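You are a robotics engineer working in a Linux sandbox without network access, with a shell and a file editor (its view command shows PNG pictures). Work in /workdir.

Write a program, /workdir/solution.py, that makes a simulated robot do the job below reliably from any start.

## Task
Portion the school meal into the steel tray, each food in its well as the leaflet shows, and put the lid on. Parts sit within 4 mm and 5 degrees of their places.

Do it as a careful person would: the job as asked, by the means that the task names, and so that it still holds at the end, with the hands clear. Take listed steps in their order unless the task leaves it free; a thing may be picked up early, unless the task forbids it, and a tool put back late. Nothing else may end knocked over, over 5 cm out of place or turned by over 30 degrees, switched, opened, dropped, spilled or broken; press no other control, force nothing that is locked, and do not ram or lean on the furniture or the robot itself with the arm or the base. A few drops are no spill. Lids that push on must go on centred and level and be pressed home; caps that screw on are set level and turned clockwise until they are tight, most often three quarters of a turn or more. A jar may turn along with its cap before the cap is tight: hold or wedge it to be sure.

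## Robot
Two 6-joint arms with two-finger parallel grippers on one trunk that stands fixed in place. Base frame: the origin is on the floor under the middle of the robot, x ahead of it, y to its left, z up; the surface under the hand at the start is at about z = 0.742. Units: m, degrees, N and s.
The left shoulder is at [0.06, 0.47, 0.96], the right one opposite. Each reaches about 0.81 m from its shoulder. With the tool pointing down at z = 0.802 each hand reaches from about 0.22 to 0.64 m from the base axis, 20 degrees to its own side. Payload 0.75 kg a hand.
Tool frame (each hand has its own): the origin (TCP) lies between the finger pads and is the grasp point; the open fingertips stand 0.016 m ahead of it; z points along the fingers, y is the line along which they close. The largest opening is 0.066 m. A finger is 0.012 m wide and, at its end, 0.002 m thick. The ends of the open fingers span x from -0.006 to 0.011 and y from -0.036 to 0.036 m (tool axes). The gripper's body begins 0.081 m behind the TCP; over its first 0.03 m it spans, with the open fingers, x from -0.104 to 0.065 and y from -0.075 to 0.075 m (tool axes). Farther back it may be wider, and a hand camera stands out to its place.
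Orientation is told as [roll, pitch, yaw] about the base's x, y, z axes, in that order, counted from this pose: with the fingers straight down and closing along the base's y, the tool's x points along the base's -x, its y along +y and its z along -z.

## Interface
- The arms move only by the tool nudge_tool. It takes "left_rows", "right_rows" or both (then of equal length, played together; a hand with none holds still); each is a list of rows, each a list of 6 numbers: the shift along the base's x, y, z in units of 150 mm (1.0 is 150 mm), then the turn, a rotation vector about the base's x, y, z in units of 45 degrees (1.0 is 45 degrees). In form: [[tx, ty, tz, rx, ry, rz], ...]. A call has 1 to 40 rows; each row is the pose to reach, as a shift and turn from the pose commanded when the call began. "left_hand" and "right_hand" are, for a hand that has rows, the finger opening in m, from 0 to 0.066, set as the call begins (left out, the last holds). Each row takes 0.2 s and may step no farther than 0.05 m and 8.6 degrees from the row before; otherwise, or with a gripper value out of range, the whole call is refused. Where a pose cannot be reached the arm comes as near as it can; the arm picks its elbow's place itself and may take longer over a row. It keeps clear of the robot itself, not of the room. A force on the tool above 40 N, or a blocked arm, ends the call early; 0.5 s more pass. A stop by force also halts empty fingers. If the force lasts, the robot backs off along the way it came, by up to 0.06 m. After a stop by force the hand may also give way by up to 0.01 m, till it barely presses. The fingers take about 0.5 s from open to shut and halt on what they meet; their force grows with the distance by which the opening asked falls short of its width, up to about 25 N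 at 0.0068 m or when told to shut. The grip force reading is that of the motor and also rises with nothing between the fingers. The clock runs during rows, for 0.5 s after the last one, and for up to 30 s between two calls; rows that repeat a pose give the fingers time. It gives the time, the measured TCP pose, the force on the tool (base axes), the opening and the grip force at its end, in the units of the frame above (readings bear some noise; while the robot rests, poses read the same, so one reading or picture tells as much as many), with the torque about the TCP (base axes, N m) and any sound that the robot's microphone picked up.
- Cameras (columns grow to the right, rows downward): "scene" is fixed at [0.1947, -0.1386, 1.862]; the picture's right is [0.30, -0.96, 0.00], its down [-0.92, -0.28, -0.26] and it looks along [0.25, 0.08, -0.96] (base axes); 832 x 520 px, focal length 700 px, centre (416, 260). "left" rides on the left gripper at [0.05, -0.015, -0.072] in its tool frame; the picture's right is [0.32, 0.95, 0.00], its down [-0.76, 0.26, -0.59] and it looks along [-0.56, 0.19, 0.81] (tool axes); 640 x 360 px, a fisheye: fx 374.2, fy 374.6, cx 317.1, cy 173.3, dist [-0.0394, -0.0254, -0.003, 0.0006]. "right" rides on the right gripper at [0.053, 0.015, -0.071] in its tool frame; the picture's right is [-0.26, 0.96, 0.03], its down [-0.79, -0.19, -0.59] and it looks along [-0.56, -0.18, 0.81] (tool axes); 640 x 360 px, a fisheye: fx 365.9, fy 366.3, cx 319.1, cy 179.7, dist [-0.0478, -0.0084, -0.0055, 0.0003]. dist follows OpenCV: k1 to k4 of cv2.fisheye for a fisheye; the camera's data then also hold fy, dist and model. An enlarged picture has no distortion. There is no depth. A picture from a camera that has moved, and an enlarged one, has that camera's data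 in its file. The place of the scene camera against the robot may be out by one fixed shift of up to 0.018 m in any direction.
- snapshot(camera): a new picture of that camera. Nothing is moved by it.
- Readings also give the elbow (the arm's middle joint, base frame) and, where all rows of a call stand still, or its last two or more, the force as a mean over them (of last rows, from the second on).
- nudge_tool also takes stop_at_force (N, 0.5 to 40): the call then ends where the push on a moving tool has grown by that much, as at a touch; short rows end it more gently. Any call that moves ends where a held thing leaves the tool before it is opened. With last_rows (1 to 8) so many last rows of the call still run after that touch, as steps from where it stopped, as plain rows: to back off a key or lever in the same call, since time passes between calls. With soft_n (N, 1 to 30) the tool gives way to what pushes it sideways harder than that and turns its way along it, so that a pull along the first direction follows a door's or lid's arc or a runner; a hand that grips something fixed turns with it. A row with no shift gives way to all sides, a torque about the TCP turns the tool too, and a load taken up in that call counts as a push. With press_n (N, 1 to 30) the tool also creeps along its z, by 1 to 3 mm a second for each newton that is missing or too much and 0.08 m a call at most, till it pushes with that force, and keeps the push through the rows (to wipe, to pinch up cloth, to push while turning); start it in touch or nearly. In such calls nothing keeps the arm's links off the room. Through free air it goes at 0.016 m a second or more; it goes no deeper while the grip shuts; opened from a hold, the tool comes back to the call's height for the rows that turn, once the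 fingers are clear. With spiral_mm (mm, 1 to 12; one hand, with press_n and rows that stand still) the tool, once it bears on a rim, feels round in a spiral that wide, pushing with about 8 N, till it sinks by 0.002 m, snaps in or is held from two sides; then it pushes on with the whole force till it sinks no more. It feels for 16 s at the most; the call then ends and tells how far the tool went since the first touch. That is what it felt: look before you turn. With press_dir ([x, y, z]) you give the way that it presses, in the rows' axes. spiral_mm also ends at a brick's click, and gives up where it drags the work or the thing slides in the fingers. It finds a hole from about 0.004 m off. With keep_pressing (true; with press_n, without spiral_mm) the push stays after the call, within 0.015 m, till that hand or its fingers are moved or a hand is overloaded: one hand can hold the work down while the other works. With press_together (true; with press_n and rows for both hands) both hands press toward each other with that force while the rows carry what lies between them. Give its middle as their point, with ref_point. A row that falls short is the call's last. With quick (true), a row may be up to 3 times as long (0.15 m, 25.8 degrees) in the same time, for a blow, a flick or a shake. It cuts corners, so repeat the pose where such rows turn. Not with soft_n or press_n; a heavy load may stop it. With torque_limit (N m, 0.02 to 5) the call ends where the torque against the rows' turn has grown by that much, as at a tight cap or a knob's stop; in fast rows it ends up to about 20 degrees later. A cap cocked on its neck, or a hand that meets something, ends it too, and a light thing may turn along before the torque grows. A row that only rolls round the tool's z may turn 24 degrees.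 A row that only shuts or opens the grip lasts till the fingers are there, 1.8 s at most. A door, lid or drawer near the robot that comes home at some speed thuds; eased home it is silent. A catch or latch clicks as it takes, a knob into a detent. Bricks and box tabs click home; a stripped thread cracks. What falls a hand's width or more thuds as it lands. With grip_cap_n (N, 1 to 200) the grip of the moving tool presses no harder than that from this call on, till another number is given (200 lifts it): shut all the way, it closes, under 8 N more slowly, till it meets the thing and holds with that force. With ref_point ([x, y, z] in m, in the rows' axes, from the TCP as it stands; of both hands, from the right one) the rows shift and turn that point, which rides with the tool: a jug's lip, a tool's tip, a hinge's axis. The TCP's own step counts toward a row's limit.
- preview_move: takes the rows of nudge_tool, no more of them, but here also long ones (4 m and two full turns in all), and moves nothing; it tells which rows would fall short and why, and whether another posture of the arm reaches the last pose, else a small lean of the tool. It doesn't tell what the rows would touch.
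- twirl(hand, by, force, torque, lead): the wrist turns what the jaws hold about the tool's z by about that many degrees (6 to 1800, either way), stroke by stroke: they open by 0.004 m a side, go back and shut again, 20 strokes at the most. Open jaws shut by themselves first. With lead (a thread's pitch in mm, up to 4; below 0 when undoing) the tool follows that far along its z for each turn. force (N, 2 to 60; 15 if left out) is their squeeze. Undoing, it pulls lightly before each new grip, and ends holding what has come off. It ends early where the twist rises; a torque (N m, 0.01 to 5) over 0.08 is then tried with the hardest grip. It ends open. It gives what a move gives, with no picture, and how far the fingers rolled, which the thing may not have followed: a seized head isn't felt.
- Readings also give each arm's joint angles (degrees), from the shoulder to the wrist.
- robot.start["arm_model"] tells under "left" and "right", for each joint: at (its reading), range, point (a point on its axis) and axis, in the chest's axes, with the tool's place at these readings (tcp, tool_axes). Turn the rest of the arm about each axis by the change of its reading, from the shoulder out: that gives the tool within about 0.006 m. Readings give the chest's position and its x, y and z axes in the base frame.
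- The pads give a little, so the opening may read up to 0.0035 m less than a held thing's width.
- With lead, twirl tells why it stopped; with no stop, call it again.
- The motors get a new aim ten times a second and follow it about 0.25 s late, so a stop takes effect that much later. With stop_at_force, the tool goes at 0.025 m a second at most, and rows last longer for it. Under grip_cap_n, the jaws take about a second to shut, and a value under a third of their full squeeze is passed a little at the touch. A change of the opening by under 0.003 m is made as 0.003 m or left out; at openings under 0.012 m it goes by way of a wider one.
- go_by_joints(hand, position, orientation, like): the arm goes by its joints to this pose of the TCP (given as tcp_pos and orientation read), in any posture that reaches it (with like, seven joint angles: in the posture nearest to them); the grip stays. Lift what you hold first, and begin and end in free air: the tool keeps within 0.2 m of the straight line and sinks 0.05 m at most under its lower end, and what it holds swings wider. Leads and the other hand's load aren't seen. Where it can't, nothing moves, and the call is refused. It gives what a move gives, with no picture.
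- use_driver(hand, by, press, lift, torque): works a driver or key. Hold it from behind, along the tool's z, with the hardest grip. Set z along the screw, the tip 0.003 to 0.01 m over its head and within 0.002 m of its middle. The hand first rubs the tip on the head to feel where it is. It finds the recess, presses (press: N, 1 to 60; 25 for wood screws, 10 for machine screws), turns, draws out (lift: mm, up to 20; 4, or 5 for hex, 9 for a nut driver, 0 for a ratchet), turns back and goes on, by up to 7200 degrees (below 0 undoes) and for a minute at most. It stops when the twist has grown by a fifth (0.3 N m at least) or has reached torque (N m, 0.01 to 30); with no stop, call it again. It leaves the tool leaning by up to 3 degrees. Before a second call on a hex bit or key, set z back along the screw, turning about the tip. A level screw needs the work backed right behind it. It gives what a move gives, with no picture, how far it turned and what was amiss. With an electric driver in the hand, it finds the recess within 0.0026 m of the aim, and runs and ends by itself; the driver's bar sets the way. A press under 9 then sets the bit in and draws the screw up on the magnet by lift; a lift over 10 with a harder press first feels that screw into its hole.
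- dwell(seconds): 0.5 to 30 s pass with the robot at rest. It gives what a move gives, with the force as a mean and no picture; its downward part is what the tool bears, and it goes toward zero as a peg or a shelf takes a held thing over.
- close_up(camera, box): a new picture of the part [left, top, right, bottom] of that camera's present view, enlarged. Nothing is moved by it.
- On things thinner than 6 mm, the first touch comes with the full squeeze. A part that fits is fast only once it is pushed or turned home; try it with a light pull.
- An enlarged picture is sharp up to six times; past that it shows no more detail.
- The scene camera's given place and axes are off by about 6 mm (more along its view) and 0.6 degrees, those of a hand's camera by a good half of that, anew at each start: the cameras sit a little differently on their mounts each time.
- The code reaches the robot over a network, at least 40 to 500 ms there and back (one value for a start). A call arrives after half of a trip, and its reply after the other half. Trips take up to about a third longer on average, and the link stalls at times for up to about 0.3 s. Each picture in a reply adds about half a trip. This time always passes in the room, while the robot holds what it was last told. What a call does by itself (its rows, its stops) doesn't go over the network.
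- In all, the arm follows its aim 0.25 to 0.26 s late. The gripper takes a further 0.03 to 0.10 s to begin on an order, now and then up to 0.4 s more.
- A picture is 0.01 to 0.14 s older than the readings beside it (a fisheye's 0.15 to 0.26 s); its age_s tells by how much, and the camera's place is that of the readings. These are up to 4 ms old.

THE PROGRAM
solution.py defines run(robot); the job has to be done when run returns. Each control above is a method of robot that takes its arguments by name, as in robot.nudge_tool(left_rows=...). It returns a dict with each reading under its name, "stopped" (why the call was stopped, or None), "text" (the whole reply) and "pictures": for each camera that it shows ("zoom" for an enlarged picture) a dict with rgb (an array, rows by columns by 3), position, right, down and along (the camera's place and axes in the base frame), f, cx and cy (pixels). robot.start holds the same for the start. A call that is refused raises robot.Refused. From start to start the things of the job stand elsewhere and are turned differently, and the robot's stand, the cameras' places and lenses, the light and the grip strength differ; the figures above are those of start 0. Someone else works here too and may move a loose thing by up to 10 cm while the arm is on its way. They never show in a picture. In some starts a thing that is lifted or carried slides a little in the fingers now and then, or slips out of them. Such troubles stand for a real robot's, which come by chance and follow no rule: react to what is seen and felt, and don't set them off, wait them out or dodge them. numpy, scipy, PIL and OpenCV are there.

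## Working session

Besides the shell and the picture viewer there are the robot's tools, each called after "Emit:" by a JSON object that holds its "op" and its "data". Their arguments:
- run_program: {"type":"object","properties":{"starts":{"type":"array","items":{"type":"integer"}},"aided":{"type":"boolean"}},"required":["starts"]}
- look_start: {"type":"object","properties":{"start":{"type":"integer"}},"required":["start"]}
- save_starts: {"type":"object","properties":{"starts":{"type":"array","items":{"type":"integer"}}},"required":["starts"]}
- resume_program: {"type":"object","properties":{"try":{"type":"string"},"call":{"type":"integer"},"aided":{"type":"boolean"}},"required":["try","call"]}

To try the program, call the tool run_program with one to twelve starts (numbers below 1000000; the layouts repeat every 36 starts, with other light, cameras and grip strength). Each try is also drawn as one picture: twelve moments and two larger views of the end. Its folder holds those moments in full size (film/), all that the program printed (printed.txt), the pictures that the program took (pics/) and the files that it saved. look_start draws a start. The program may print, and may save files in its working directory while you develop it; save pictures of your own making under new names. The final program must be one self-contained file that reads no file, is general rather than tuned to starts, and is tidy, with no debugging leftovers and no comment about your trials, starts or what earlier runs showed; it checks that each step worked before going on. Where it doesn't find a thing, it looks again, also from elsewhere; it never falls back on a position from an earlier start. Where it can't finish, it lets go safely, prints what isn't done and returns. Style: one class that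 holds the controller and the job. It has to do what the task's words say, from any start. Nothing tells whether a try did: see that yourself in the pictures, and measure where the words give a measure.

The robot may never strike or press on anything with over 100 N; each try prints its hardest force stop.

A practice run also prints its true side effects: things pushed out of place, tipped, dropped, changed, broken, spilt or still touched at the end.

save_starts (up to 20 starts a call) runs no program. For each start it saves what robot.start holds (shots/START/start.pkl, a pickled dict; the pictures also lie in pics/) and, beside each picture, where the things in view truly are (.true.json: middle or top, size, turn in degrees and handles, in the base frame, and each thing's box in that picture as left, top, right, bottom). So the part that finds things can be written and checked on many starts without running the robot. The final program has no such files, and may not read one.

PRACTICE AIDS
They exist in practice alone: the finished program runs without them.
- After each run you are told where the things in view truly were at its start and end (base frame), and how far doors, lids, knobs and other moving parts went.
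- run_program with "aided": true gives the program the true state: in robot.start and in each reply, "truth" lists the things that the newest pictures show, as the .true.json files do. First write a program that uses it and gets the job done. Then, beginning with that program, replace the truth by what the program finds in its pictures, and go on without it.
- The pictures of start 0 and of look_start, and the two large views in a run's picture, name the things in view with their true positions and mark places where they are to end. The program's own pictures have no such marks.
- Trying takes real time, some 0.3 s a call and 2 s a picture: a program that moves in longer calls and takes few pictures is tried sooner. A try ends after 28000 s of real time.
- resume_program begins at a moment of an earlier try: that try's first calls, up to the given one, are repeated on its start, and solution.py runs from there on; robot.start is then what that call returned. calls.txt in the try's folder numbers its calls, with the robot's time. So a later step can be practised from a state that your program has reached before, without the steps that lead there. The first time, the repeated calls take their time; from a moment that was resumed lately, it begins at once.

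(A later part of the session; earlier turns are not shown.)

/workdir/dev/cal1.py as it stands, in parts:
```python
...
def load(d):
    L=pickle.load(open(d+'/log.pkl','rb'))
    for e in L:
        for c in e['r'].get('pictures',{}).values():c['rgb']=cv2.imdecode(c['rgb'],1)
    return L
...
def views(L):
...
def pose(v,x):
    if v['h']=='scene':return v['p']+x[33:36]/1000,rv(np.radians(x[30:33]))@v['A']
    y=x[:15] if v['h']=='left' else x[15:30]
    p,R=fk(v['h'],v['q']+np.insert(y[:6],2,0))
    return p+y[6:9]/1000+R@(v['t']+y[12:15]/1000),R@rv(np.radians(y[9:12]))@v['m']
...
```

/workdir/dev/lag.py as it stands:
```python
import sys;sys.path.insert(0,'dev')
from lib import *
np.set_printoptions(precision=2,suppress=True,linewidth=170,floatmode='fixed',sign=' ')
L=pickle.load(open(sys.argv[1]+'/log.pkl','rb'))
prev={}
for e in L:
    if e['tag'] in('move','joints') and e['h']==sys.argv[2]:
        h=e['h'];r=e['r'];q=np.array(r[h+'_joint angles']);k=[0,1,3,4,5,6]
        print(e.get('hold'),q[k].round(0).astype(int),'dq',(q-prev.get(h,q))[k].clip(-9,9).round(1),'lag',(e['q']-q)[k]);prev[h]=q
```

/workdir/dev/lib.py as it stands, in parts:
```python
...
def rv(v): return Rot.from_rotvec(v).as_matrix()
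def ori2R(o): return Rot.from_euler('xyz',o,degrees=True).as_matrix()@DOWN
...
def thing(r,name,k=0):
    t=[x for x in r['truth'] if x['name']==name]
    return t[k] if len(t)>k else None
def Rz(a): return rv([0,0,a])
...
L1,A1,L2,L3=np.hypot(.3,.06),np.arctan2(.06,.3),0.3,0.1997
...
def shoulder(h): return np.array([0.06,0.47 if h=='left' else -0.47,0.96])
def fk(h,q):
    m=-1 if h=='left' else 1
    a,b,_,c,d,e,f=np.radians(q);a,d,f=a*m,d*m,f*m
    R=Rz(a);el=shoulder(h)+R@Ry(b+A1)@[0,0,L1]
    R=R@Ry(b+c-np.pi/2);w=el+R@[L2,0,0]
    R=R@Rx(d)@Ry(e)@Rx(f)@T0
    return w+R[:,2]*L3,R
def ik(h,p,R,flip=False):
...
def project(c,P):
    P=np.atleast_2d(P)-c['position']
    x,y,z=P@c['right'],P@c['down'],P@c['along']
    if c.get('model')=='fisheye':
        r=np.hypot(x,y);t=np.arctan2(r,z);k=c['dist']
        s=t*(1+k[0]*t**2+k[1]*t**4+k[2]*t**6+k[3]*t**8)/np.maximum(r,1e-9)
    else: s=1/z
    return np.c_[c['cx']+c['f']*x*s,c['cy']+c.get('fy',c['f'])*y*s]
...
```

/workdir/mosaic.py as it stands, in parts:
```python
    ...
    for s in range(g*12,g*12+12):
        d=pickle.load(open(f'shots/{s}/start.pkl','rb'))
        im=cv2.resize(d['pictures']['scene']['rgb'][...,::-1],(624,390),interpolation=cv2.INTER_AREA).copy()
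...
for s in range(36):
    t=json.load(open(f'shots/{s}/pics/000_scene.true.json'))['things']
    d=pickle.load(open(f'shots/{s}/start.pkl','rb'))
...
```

```bash
cd /workdir && cat > dev/cal2.py <<'EOF'
from cal1 import *
import glob
T=[]
for d in sorted(glob.glob('runs/013*'))+['runs/012_start0']:
    L=load(d);V=views(L);x=np.load(d+'/x.npy');row=[]
    for h in('left','right'):
        vs=[v for v in V if v['h']==h];v=vs[0];c=v['c']
        im=np.sort(np.array([w['c']['rgb'].max(2) for w in vs]),0)[-2];im=cv2.cvtColor(im,cv2.COLOR_GRAY2BGR)
        y=x[:15] if h=='left' else x[15:30]
        for sg in(-1,1):
            P=np.array([[-.005,sg*.033,.016],[.005,sg*.033,.016]])
            def pr(y):
                Q=(P-v['t']-y[12:15]/1000)@(rv(np.radians(y[9:12]))@v['m']);return Q[:,:2]/Q[:,2:]*c['f']+[c['cx'],c['cy']]
            u=pr(y);o=u.mean(0).astype(int)-40;t=cv2.resize(im[o[1]:o[1]+80,o[0]:o[0]+80],None,fx=4,fy=4,interpolation=cv2.INTER_CUBIC)
            for uu,col in((u,(0,0,255)),(pr(y*0),(255,0,0))):
                for p in uu:cv2.circle(t,tuple(((p-o)*4).astype(int).tolist()),3,col,-1)
            row.append(t)
    T.append(np.vstack(row))
cv2.imwrite('v/a.png',np.hstack(T))
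EOF
PYTHONPATH=dev python dev/cal2.py; sed -i "s/q=np.array(r\[h+'_joint angles'\]);k/q=ik(h,r[h+'_tcp_pos'],ori2R(r[h+'_orientation']));k/" dev/lag.py;  python dev/lag.py runs/013_start2 right | sed -n 33,50p
```

```text
2 [ 55  35  75   2  76  55] dq [ 1.80  2.70  1.40  2.00  1.80  1.80] lag [ 0.29 -0.67 -0.07  0.25  0.22  0.31]
2 [ 55  36  76   3  77  55] dq [ 0.50  0.70  0.60  0.80  0.80  0.50] lag [ 0.35 -0.79 -0.08  0.02  0.01  0.38]
2 [ 56  36  76   3  77  56] dq [ 0.50  0.20  0.20  0.10  0.20  0.50] lag [ 0.17 -0.66  0.02  0.26  0.11  0.17]
2 [ 56  36  77   3  77  56] dq [ 0.00  0.10  0.30  0.40  0.20  0.10] lag [ 0.27 -0.61 -0.11  0.03  0.08  0.25]
2 [51 33 72 -2 72 51] dq [-4.70 -3.40 -4.20 -4.60 -5.10 -4.60] lag [-0.08 -2.22 -1.00 -0.42  0.12 -0.19]
2 [51 32 72 -2 72 51] dq [-0.50 -0.70 -0.60 -0.90 -0.40 -0.40] lag [-0.22 -2.11 -0.99 -0.12 -0.04 -0.41]
2 [50 31 72 -3 71 51] dq [-0.30 -0.70 -0.00 -0.30 -0.80 -0.20] lag [-0.22 -1.70 -1.26 -0.14  0.46 -0.53]
2 [50 31 71 -3 71 50] dq [-0.20  0.00 -0.30 -0.20  0.20 -0.40] lag [-0.16 -1.89 -1.14 -0.04  0.09 -0.32]
2 [ 55  35  72   2  76  55] dq [ 4.60  3.70  0.30  4.90  5.10  4.30] lag [ 0.33 -0.57 -0.42  0.12  0.01  0.47]
2 [ 55  35  72   2  76  55] dq [ 0.60  0.40  0.10  0.50  0.20  0.60] lag [ 0.33 -0.37 -1.14  0.23  0.38  0.42]
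2 [ 56  36  72   3  77  55] dq [ 0.20  0.20 -0.10  0.50  0.30  0.20] lag [ 0.41 -0.29 -1.36  0.05  0.39  0.54]
2 [ 56  36  71   3  77  56] dq [ 0.30  0.40 -0.50  0.10  0.50  0.40] lag [ 0.27 -0.56 -1.05  0.15  0.02  0.32]
2 [51 32 76 -2 72 51] dq [-4.50 -3.80  4.10 -4.80 -5.00 -4.50] lag [-0.29 -1.84 -0.11 -0.13 -0.03 -0.27]
2 [51 32 76 -2 72 51] dq [-0.60 -0.40  0.30 -0.50 -0.30 -0.50] lag [-0.29 -2.03  0.14 -0.24 -0.29 -0.33]
2 [51 31 76 -3 72 51] dq [-0.30 -0.50  0.60 -0.50 -0.40 -0.20] lag [-0.33 -1.85 -0.14 -0.07 -0.23 -0.43]
2 [50 31 76 -3 72 51] dq [-0.20  0.00 -0.00  0.00  0.00 -0.20] lag [-0.32 -2.01  0.05 -0.22 -0.40 -0.42]
10 [50 31 76 -3 72 51] dq [ 0.00  0.00  0.00  0.00  0.00  0.00] lag [-0.32 -2.01  0.05 -0.22 -0.40 -0.42]
0 [ 53  52  32   0  97  53] dq [ 2.70  9.00 -9.00  2.60  9.00  2.40] lag [ 0.08 -0.15 -2.21  0.25  1.04  0.21]Traceback (most recent call last):
  File "/workdir/dev/cal2.py", line 1, in <module>
    from cal1 import *
  File "/workdir/dev/cal1.py", line 2, in <module>
    from lib import *
  File "/workdir/dev/lib.py", line 1, in <module>
    import numpy as np, cv2, pickle
ModuleNotFoundError: No module named 'cv2'
```

View /workdir/v/a.png

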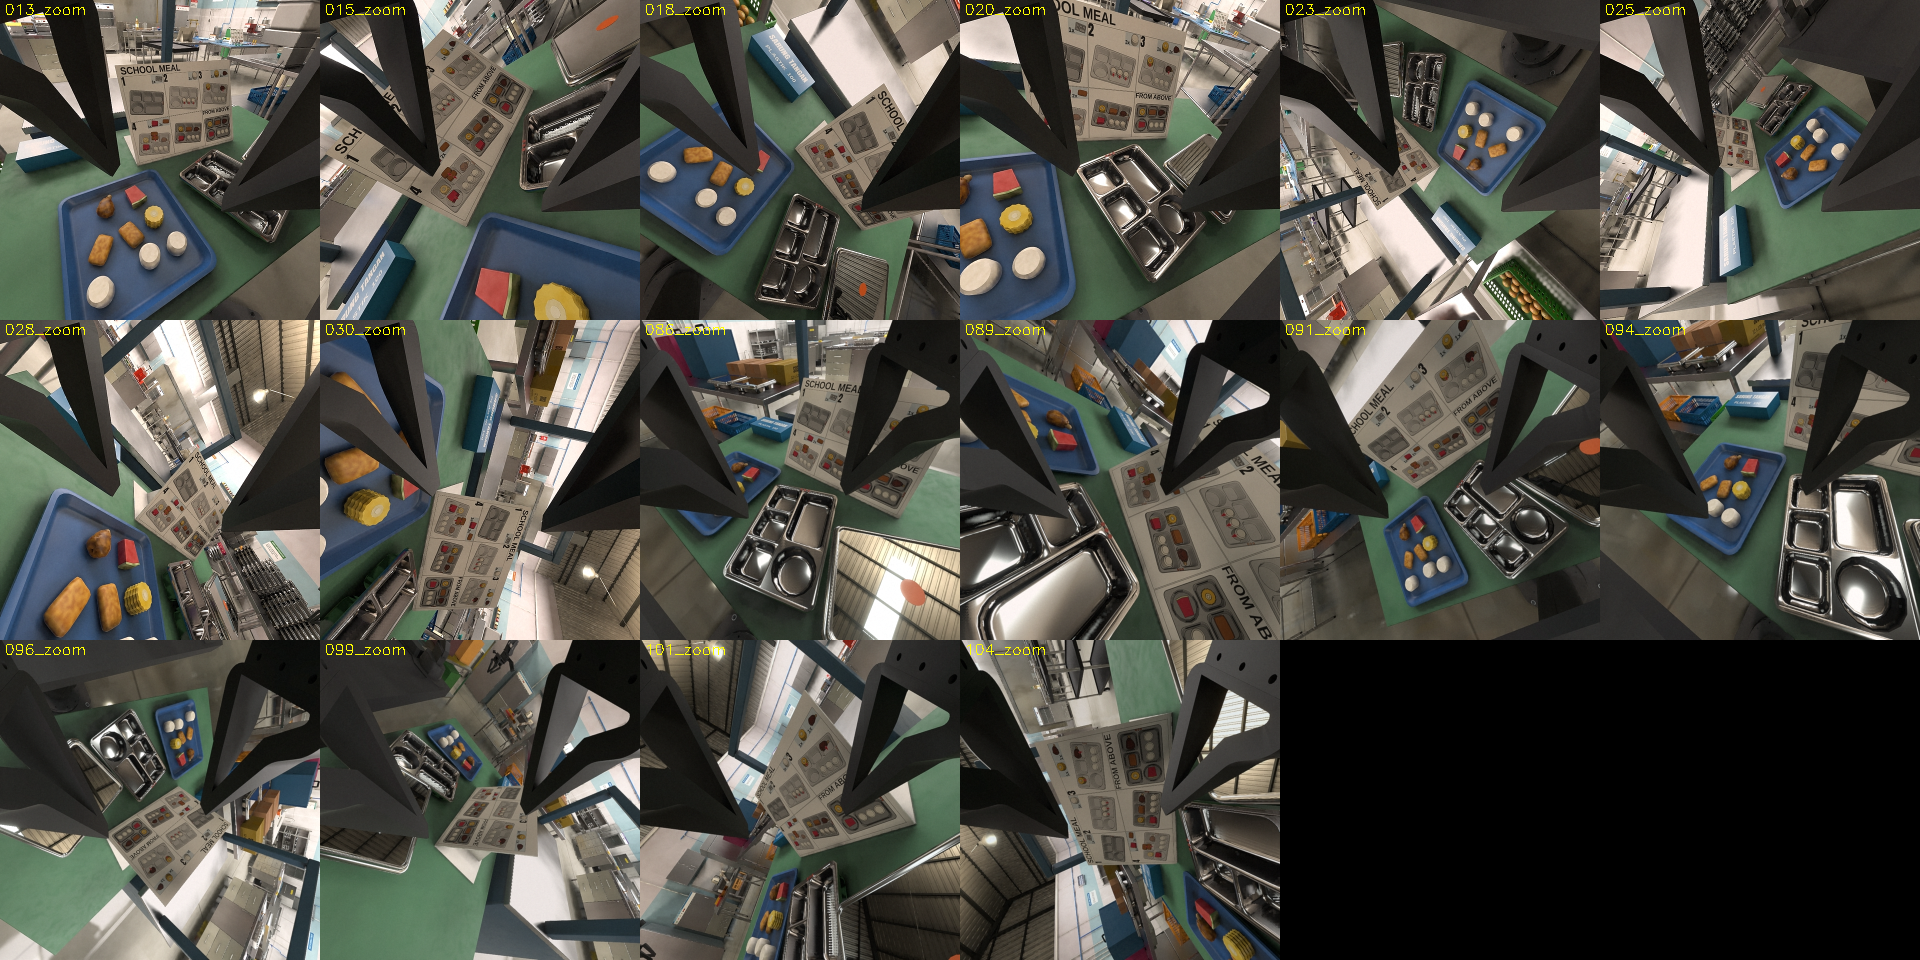

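```bash
cd /workdir && rm v/a.png; python dev/cal2.py
```

```text
(no output)
```

View /workdir/v/a.png

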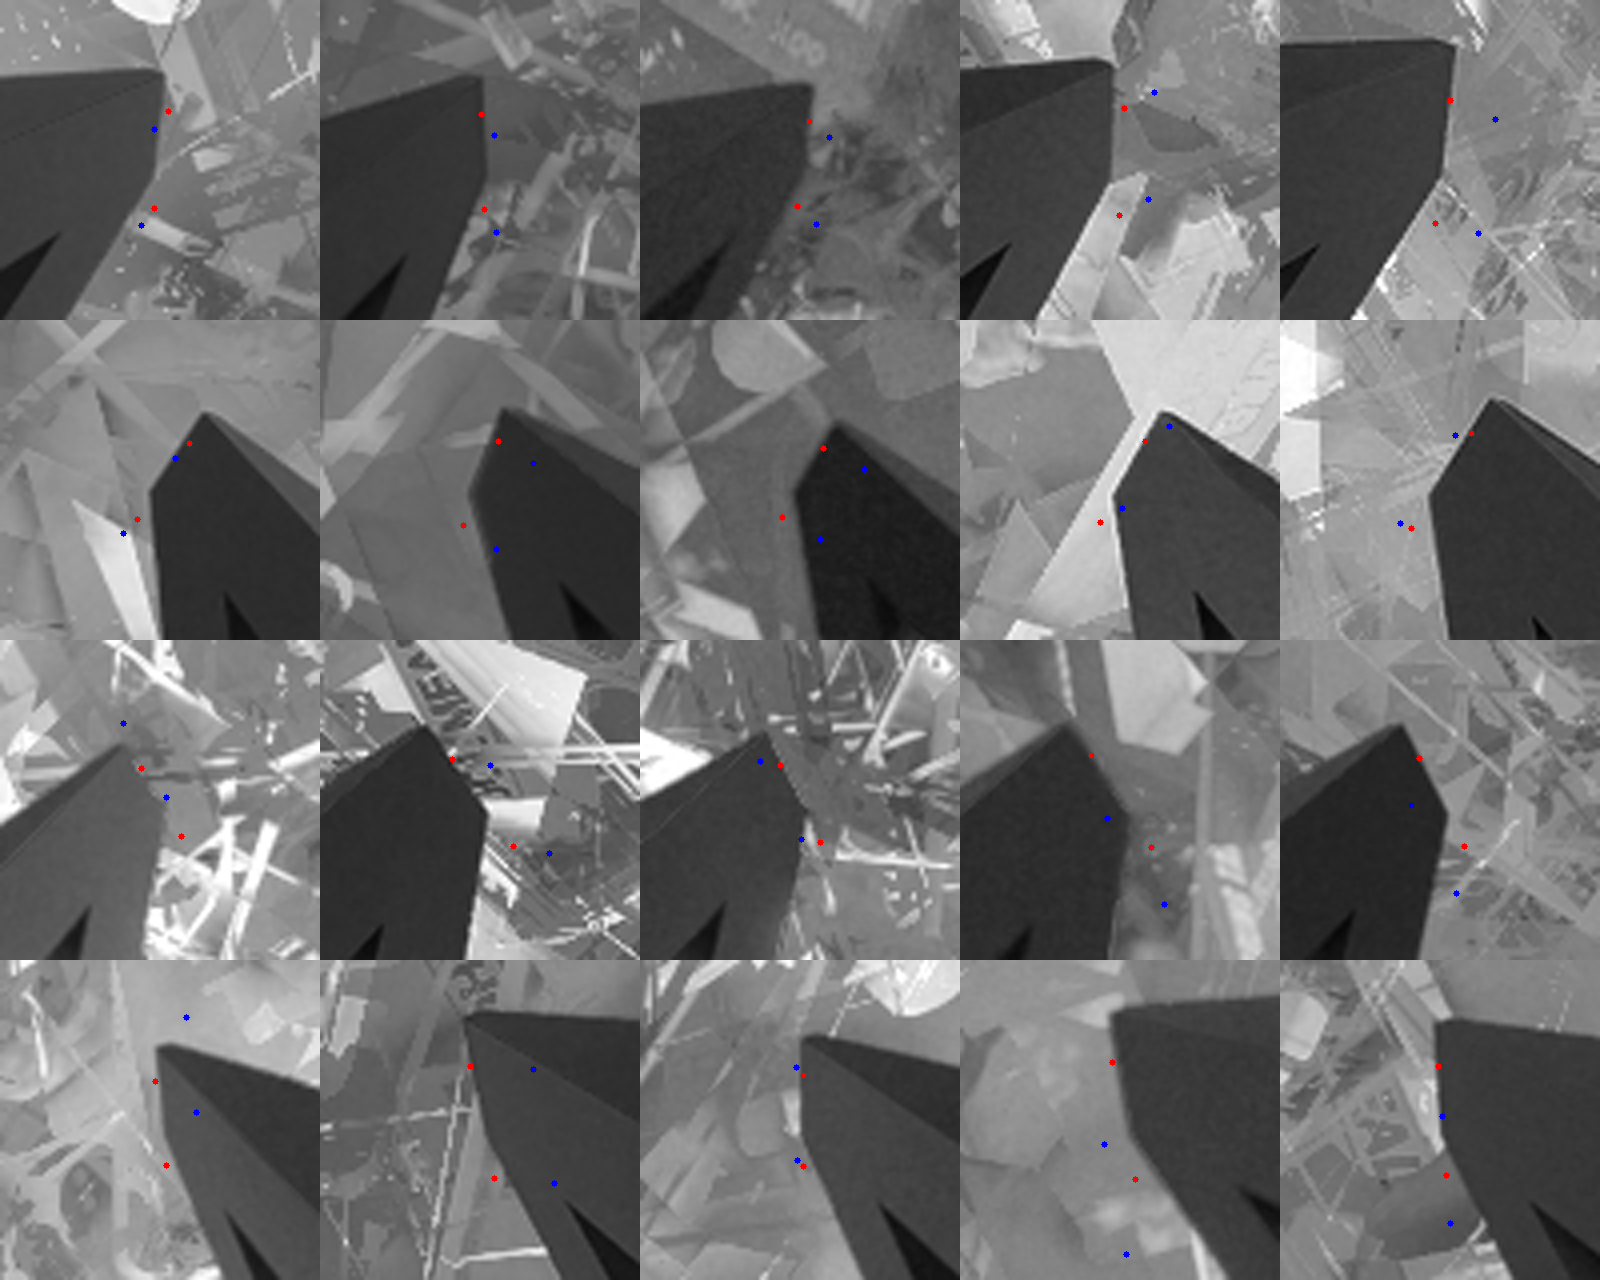

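```bash
cd /workdir
cat > dev/top.py <<'EOF'
import sys,json;sys.path.insert(0,'dev')
from lib import *
T=[];k=300
for s in map(int,sys.argv[1:]):
    st=pickle.load(open(f'shots/{s}/start.pkl','rb'));c=st['pictures']['scene']
    X,Y=np.meshgrid(np.arange(1.0,0,-1/k),np.arange(0.55,-0.9,-1/k),indexing='ij')
    uv=project(c,np.c_[X.ravel(),Y.ravel(),X.ravel()*0+.745]).reshape(*X.shape,2).astype(np.float32)
    im=np.ascontiguousarray(cv2.remap(c['rgb'],uv,None,1)[...,::-1])
    px=lambda p:(int((.55-p[1])*k),int((1-p[0])*k))
    for h in('left','right'):
        for r in(.6,.66):cv2.circle(im,px(shoulder(h)),int(r*k),(0,255,255) if h=='left' else (0,0,255))
    for t in json.load(open(f'shots/{s}/pics/000_scene.true.json'))['things']:
        if t['size'][0]>.1:
            P=[px(np.array(t['centre'])+Rz(np.radians(t['yaw']))@[a*t['size'][0]/2,b*t['size'][1]/2,0]) for a,b in((1,1),(1,-1),(-1,-1),(-1,1))]
            cv2.polylines(im,[np.array(P)],True,(255,0,255))
    cv2.putText(im,str(s),(4,290),0,.7,(255,255,255),2);T.append(im)
cv2.imwrite('v/a.png',np.vstack([np.hstack(T[i:i+4]) for i in range(0,len(T),4)]))
EOF
python dev/top.py 0 9 11 15 17 26 29 2 14 5 25 18 7 16 22 32
```

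```text
(no output)
```

View /workdir/v/a.png

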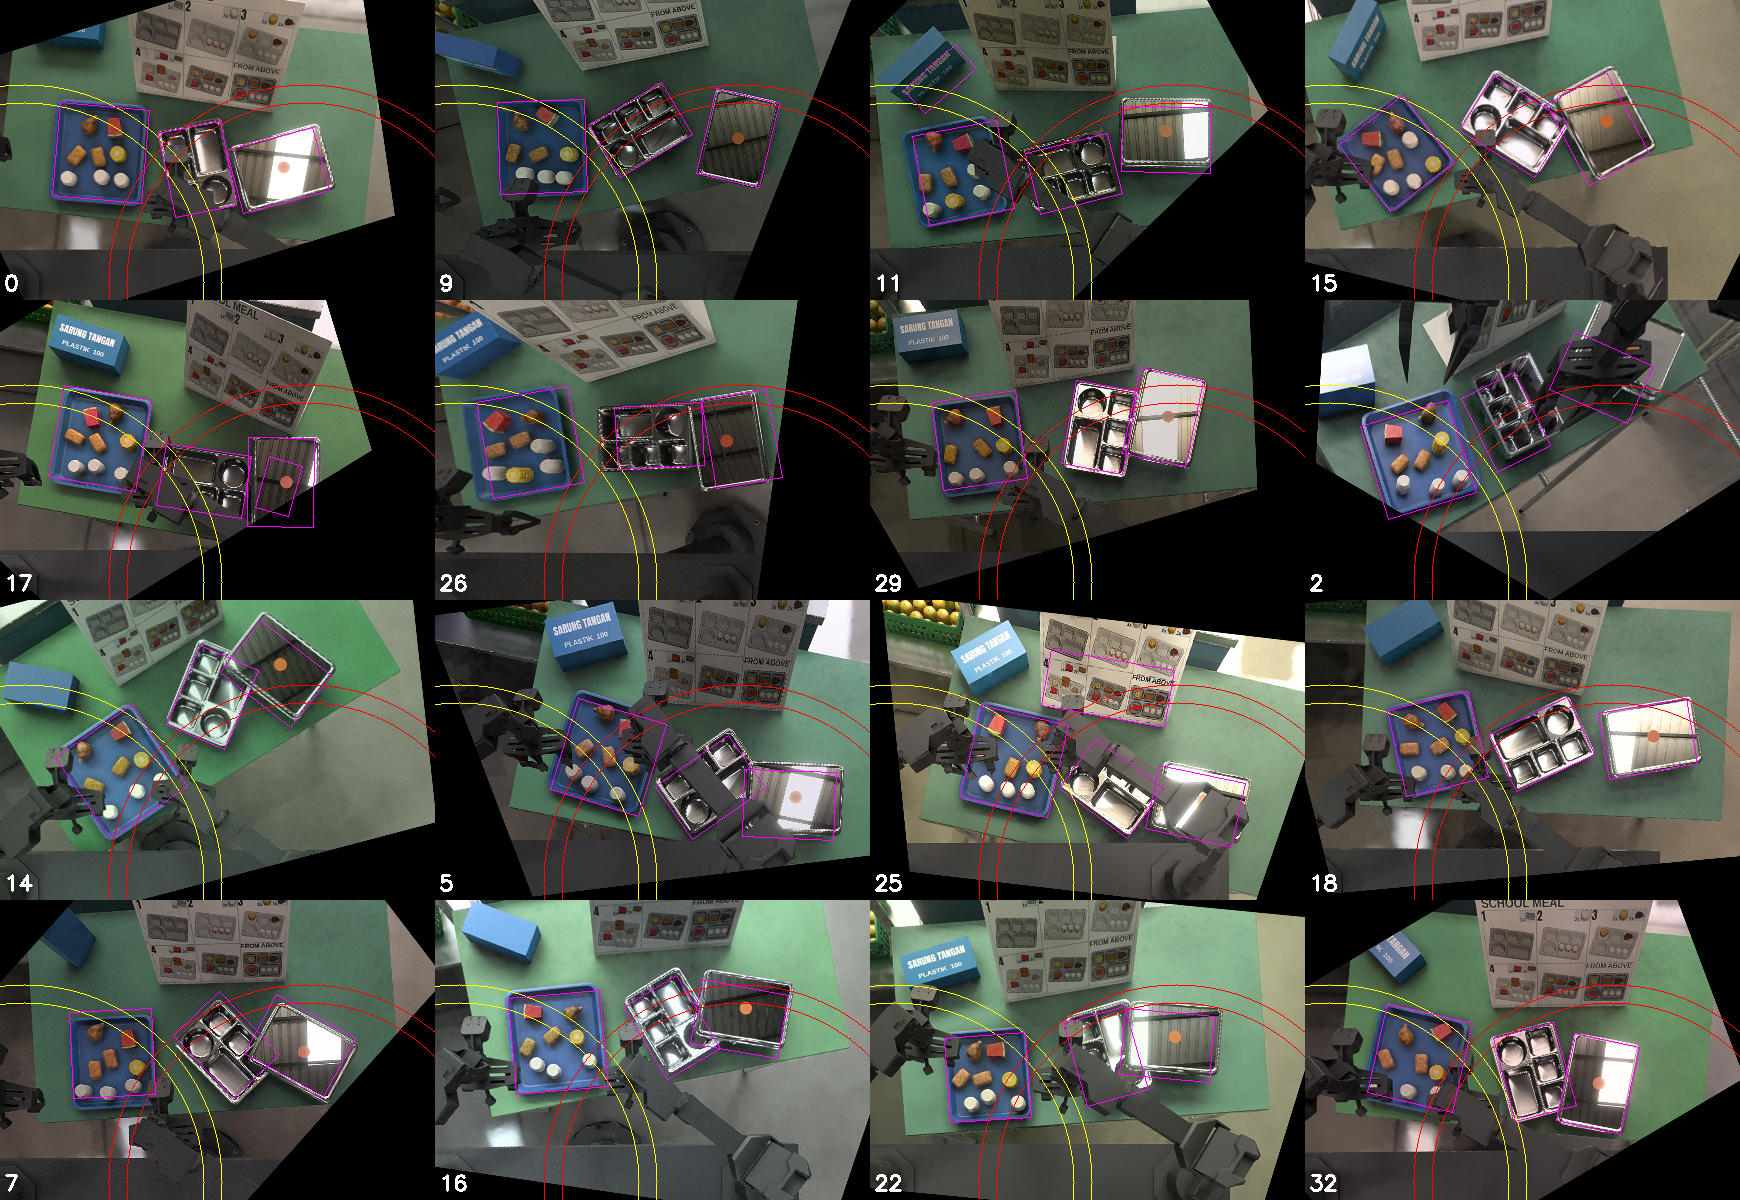

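```bash
cd /workdir && cat > dev/o1.py <<'EOF'
from cal1 import *
import glob
T=[]
for d in ['runs/012_start0','runs/013_start2','runs/013_start14']:
    L=load(d);V=views(L);x=np.load(d+'/x.npy');row=[];t=thing(L[0]['r'],'school meal tray')
    U,W=np.meshgrid(np.arange(-.16,.16,.0007),np.arange(.12,-.12,-.0007))
    P=np.c_[U.ravel(),W.ravel(),0*U.ravel()]@Rz(np.radians(t['yaw']+90)).T+[*t['centre'][:2],t['foot_top_z'][1]]
    out=[]
    for v in V:
        p,A=pose(v,x);c=dict(v['c'],position=p,right=A[:,0],down=A[:,1],along=A[:,2])
        uv=(project(c,P)-.5).reshape(*U.shape,2).astype(np.float32);out.append(cv2.remap(c['rgb'],uv,None,1)[...,::-1])
    T.append(np.hstack([max(out[:4],key=lambda a:(a>0).sum()),out[12],out[15],out[16]]))
cv2.imwrite('v/a.png',np.vstack(T))
EOF
rm v/a.png; python dev/o1.py
```

```text
(no output)
```

View /workdir/v/a.png

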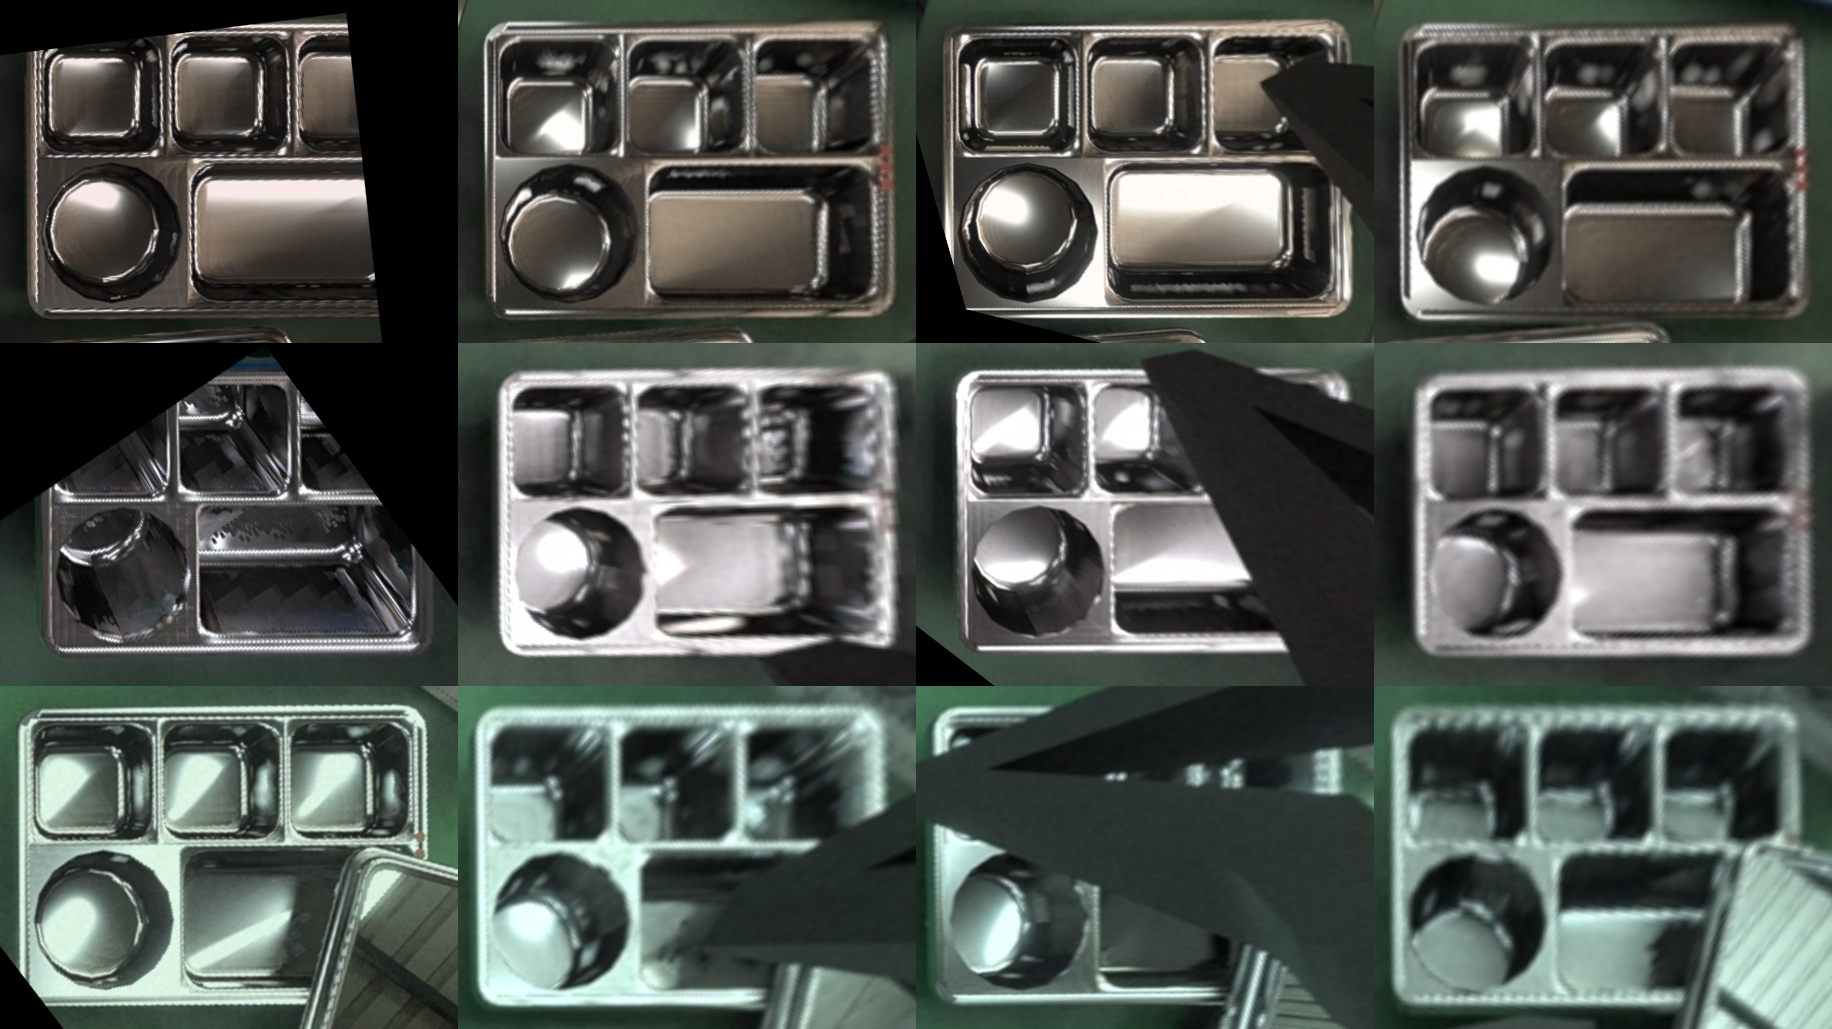

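```bash
cd /workdir && cat > dev/lag2.py <<'EOF'
import sys,glob;sys.path.insert(0,'dev')
from lib import *
np.set_printoptions(precision=2,suppress=True,linewidth=170,floatmode='fixed',sign=' ')
k=[0,1,3,4,5,6]
for d in sorted(glob.glob('runs/013*')):
  L=pickle.load(open(d+'/log.pkl','rb'))
  for h in('left','right'):
    E=[e for e in L if e['tag']=='move' and e['h']==h and e['hold']==2]
    Q=np.array([ik(h,e['r'][h+'_tcp_pos'],ori2R(e['r'][h+'_orientation'])) for e in E]);C=np.array([e['q'] for e in E]);S=np.sign(C-[e['q0'] for e in E])[:,k]
    lag=(C-Q)[:,k];b,c=np.radians(Q[:,1]),np.radians(Q[:,3]);fo=.3*np.sin(b+c);r=L1*np.sin(b+A1)+fo
    G=np.c_[r*0+1,r,fo,r*0+1,r*0+1,r*0+1];X=np.array([np.linalg.lstsq(np.c_[G[:,j],S[:,j]],lag[:,j],rcond=None)[0] for j in range(6)])
    res=lag-G*X[:,0]-S*X[:,1]
    ce=np.array([fk(h,q+np.insert(e,2,0))[0]-fk(h,q)[0] for q,e in zip(Q,res)])*1000
    print(d[-7:],h[0],'g',X[:,0],'f',X[:,1],'res',res.std(0),'mm',ce.std(0),'f2 by r',np.array([(res[i:i+16,1]*S[i:i+16,1]).mean() for i in(0,16,32)]),np.array([(res[i:i+16,1]).mean() for i in(0,16,32)]))
EOF
python dev/lag2.py; cat runs/013_start2/pics/00[6-7]_zoom.json; cat runs/013_start2/pics/013_zoom.json
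```

```text
start14 l g [-0.01 -2.44 -1.95  0.00  0.05  0.00] f [ 0.21  0.76  0.30  0.17  0.12  0.31] res [ 0.10  0.23  0.35  0.12  0.24  0.18] mm [ 0.97  1.04  1.39] f2 by r [-0.19  0.06  0.12] [ 0.04 -0.06  0.03]
start14 r g [-0.03 -2.28 -2.35  0.05  0.08 -0.01] f [ 0.22  0.74  0.36  0.14  0.19  0.21] res [ 0.08  0.22  0.31  0.11  0.24  0.14] mm [ 0.66  0.83  1.38] f2 by r [-0.19 -0.00  0.20] [-0.02 -0.11  0.11]
start19 l g [ 0.00 -2.39 -1.96 -0.02  0.07  0.04] f [ 0.31  0.73  0.33  0.14  0.11  0.27] res [ 0.11  0.21  0.38  0.11  0.25  0.16] mm [ 0.93  0.94  1.50] f2 by r [-0.18  0.02  0.16] [-0.01 -0.02  0.02]
start19 r g [-0.04 -2.44 -1.90  0.02  0.06 -0.01] f [ 0.26  0.70  0.29  0.14  0.12  0.29] res [ 0.10  0.21  0.33  0.13  0.23  0.17] mm [ 0.77  0.98  1.58] f2 by r [-0.15  0.04  0.11] [-0.01  0.02 -0.02]
_start2 l g [-0.04 -2.37 -2.40  0.02  0.08 -0.02] f [ 0.22  0.76  0.31  0.13  0.23  0.24] res [ 0.11  0.26  0.36  0.11  0.21  0.20] mm [ 1.08  1.07  1.78] f2 by r [-0.20  0.07  0.13] [ 0.12 -0.01 -0.06]
_start2 r g [-0.00 -2.41 -2.23 -0.02  0.08 -0.04] f [ 0.24  0.71  0.29  0.16  0.17  0.20] res [ 0.11  0.24  0.35  0.12  0.24  0.17] mm [ 0.89  0.99  1.52] f2 by r [-0.18 -0.01  0.19] [-0.01 -0.05  0.05]
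_start5 l g [-0.01 -2.47 -1.76  0.03  0.01 -0.01] f [ 0.26  0.75  0.37  0.14  0.17  0.21] res [ 0.08  0.21  0.29  0.11  0.18  0.14] mm [ 0.79  0.79  1.22] f2 by r [-0.21  0.04  0.17] [ 0.04 -0.04  0.01]
_start5 r g [-0.05 -2.53 -1.83 -0.00  0.02 -0.05] f [ 0.26  0.76  0.31  0.18  0.18  0.18] res [ 0.08  0.18  0.34  0.11  0.21  0.15] mm [ 0.82  0.86  1.25] f2 by r [-0.15  0.04  0.11] [ 0.03 -0.02  0.00]
{"position": [-0.1199, 0.3294, 1.3942], "right": [-0.5053, -0.8629, 0.0], "down": [-0.5118, 0.2997, -0.8051], "along": [0.6948, -0.4068, -0.5931], "f": 1202.6, "cx": 765.7, "cy": 478.6, "age_s": 0.066}cat: runs/013_start2/pics/013_zoom.json: No such file or directory
```

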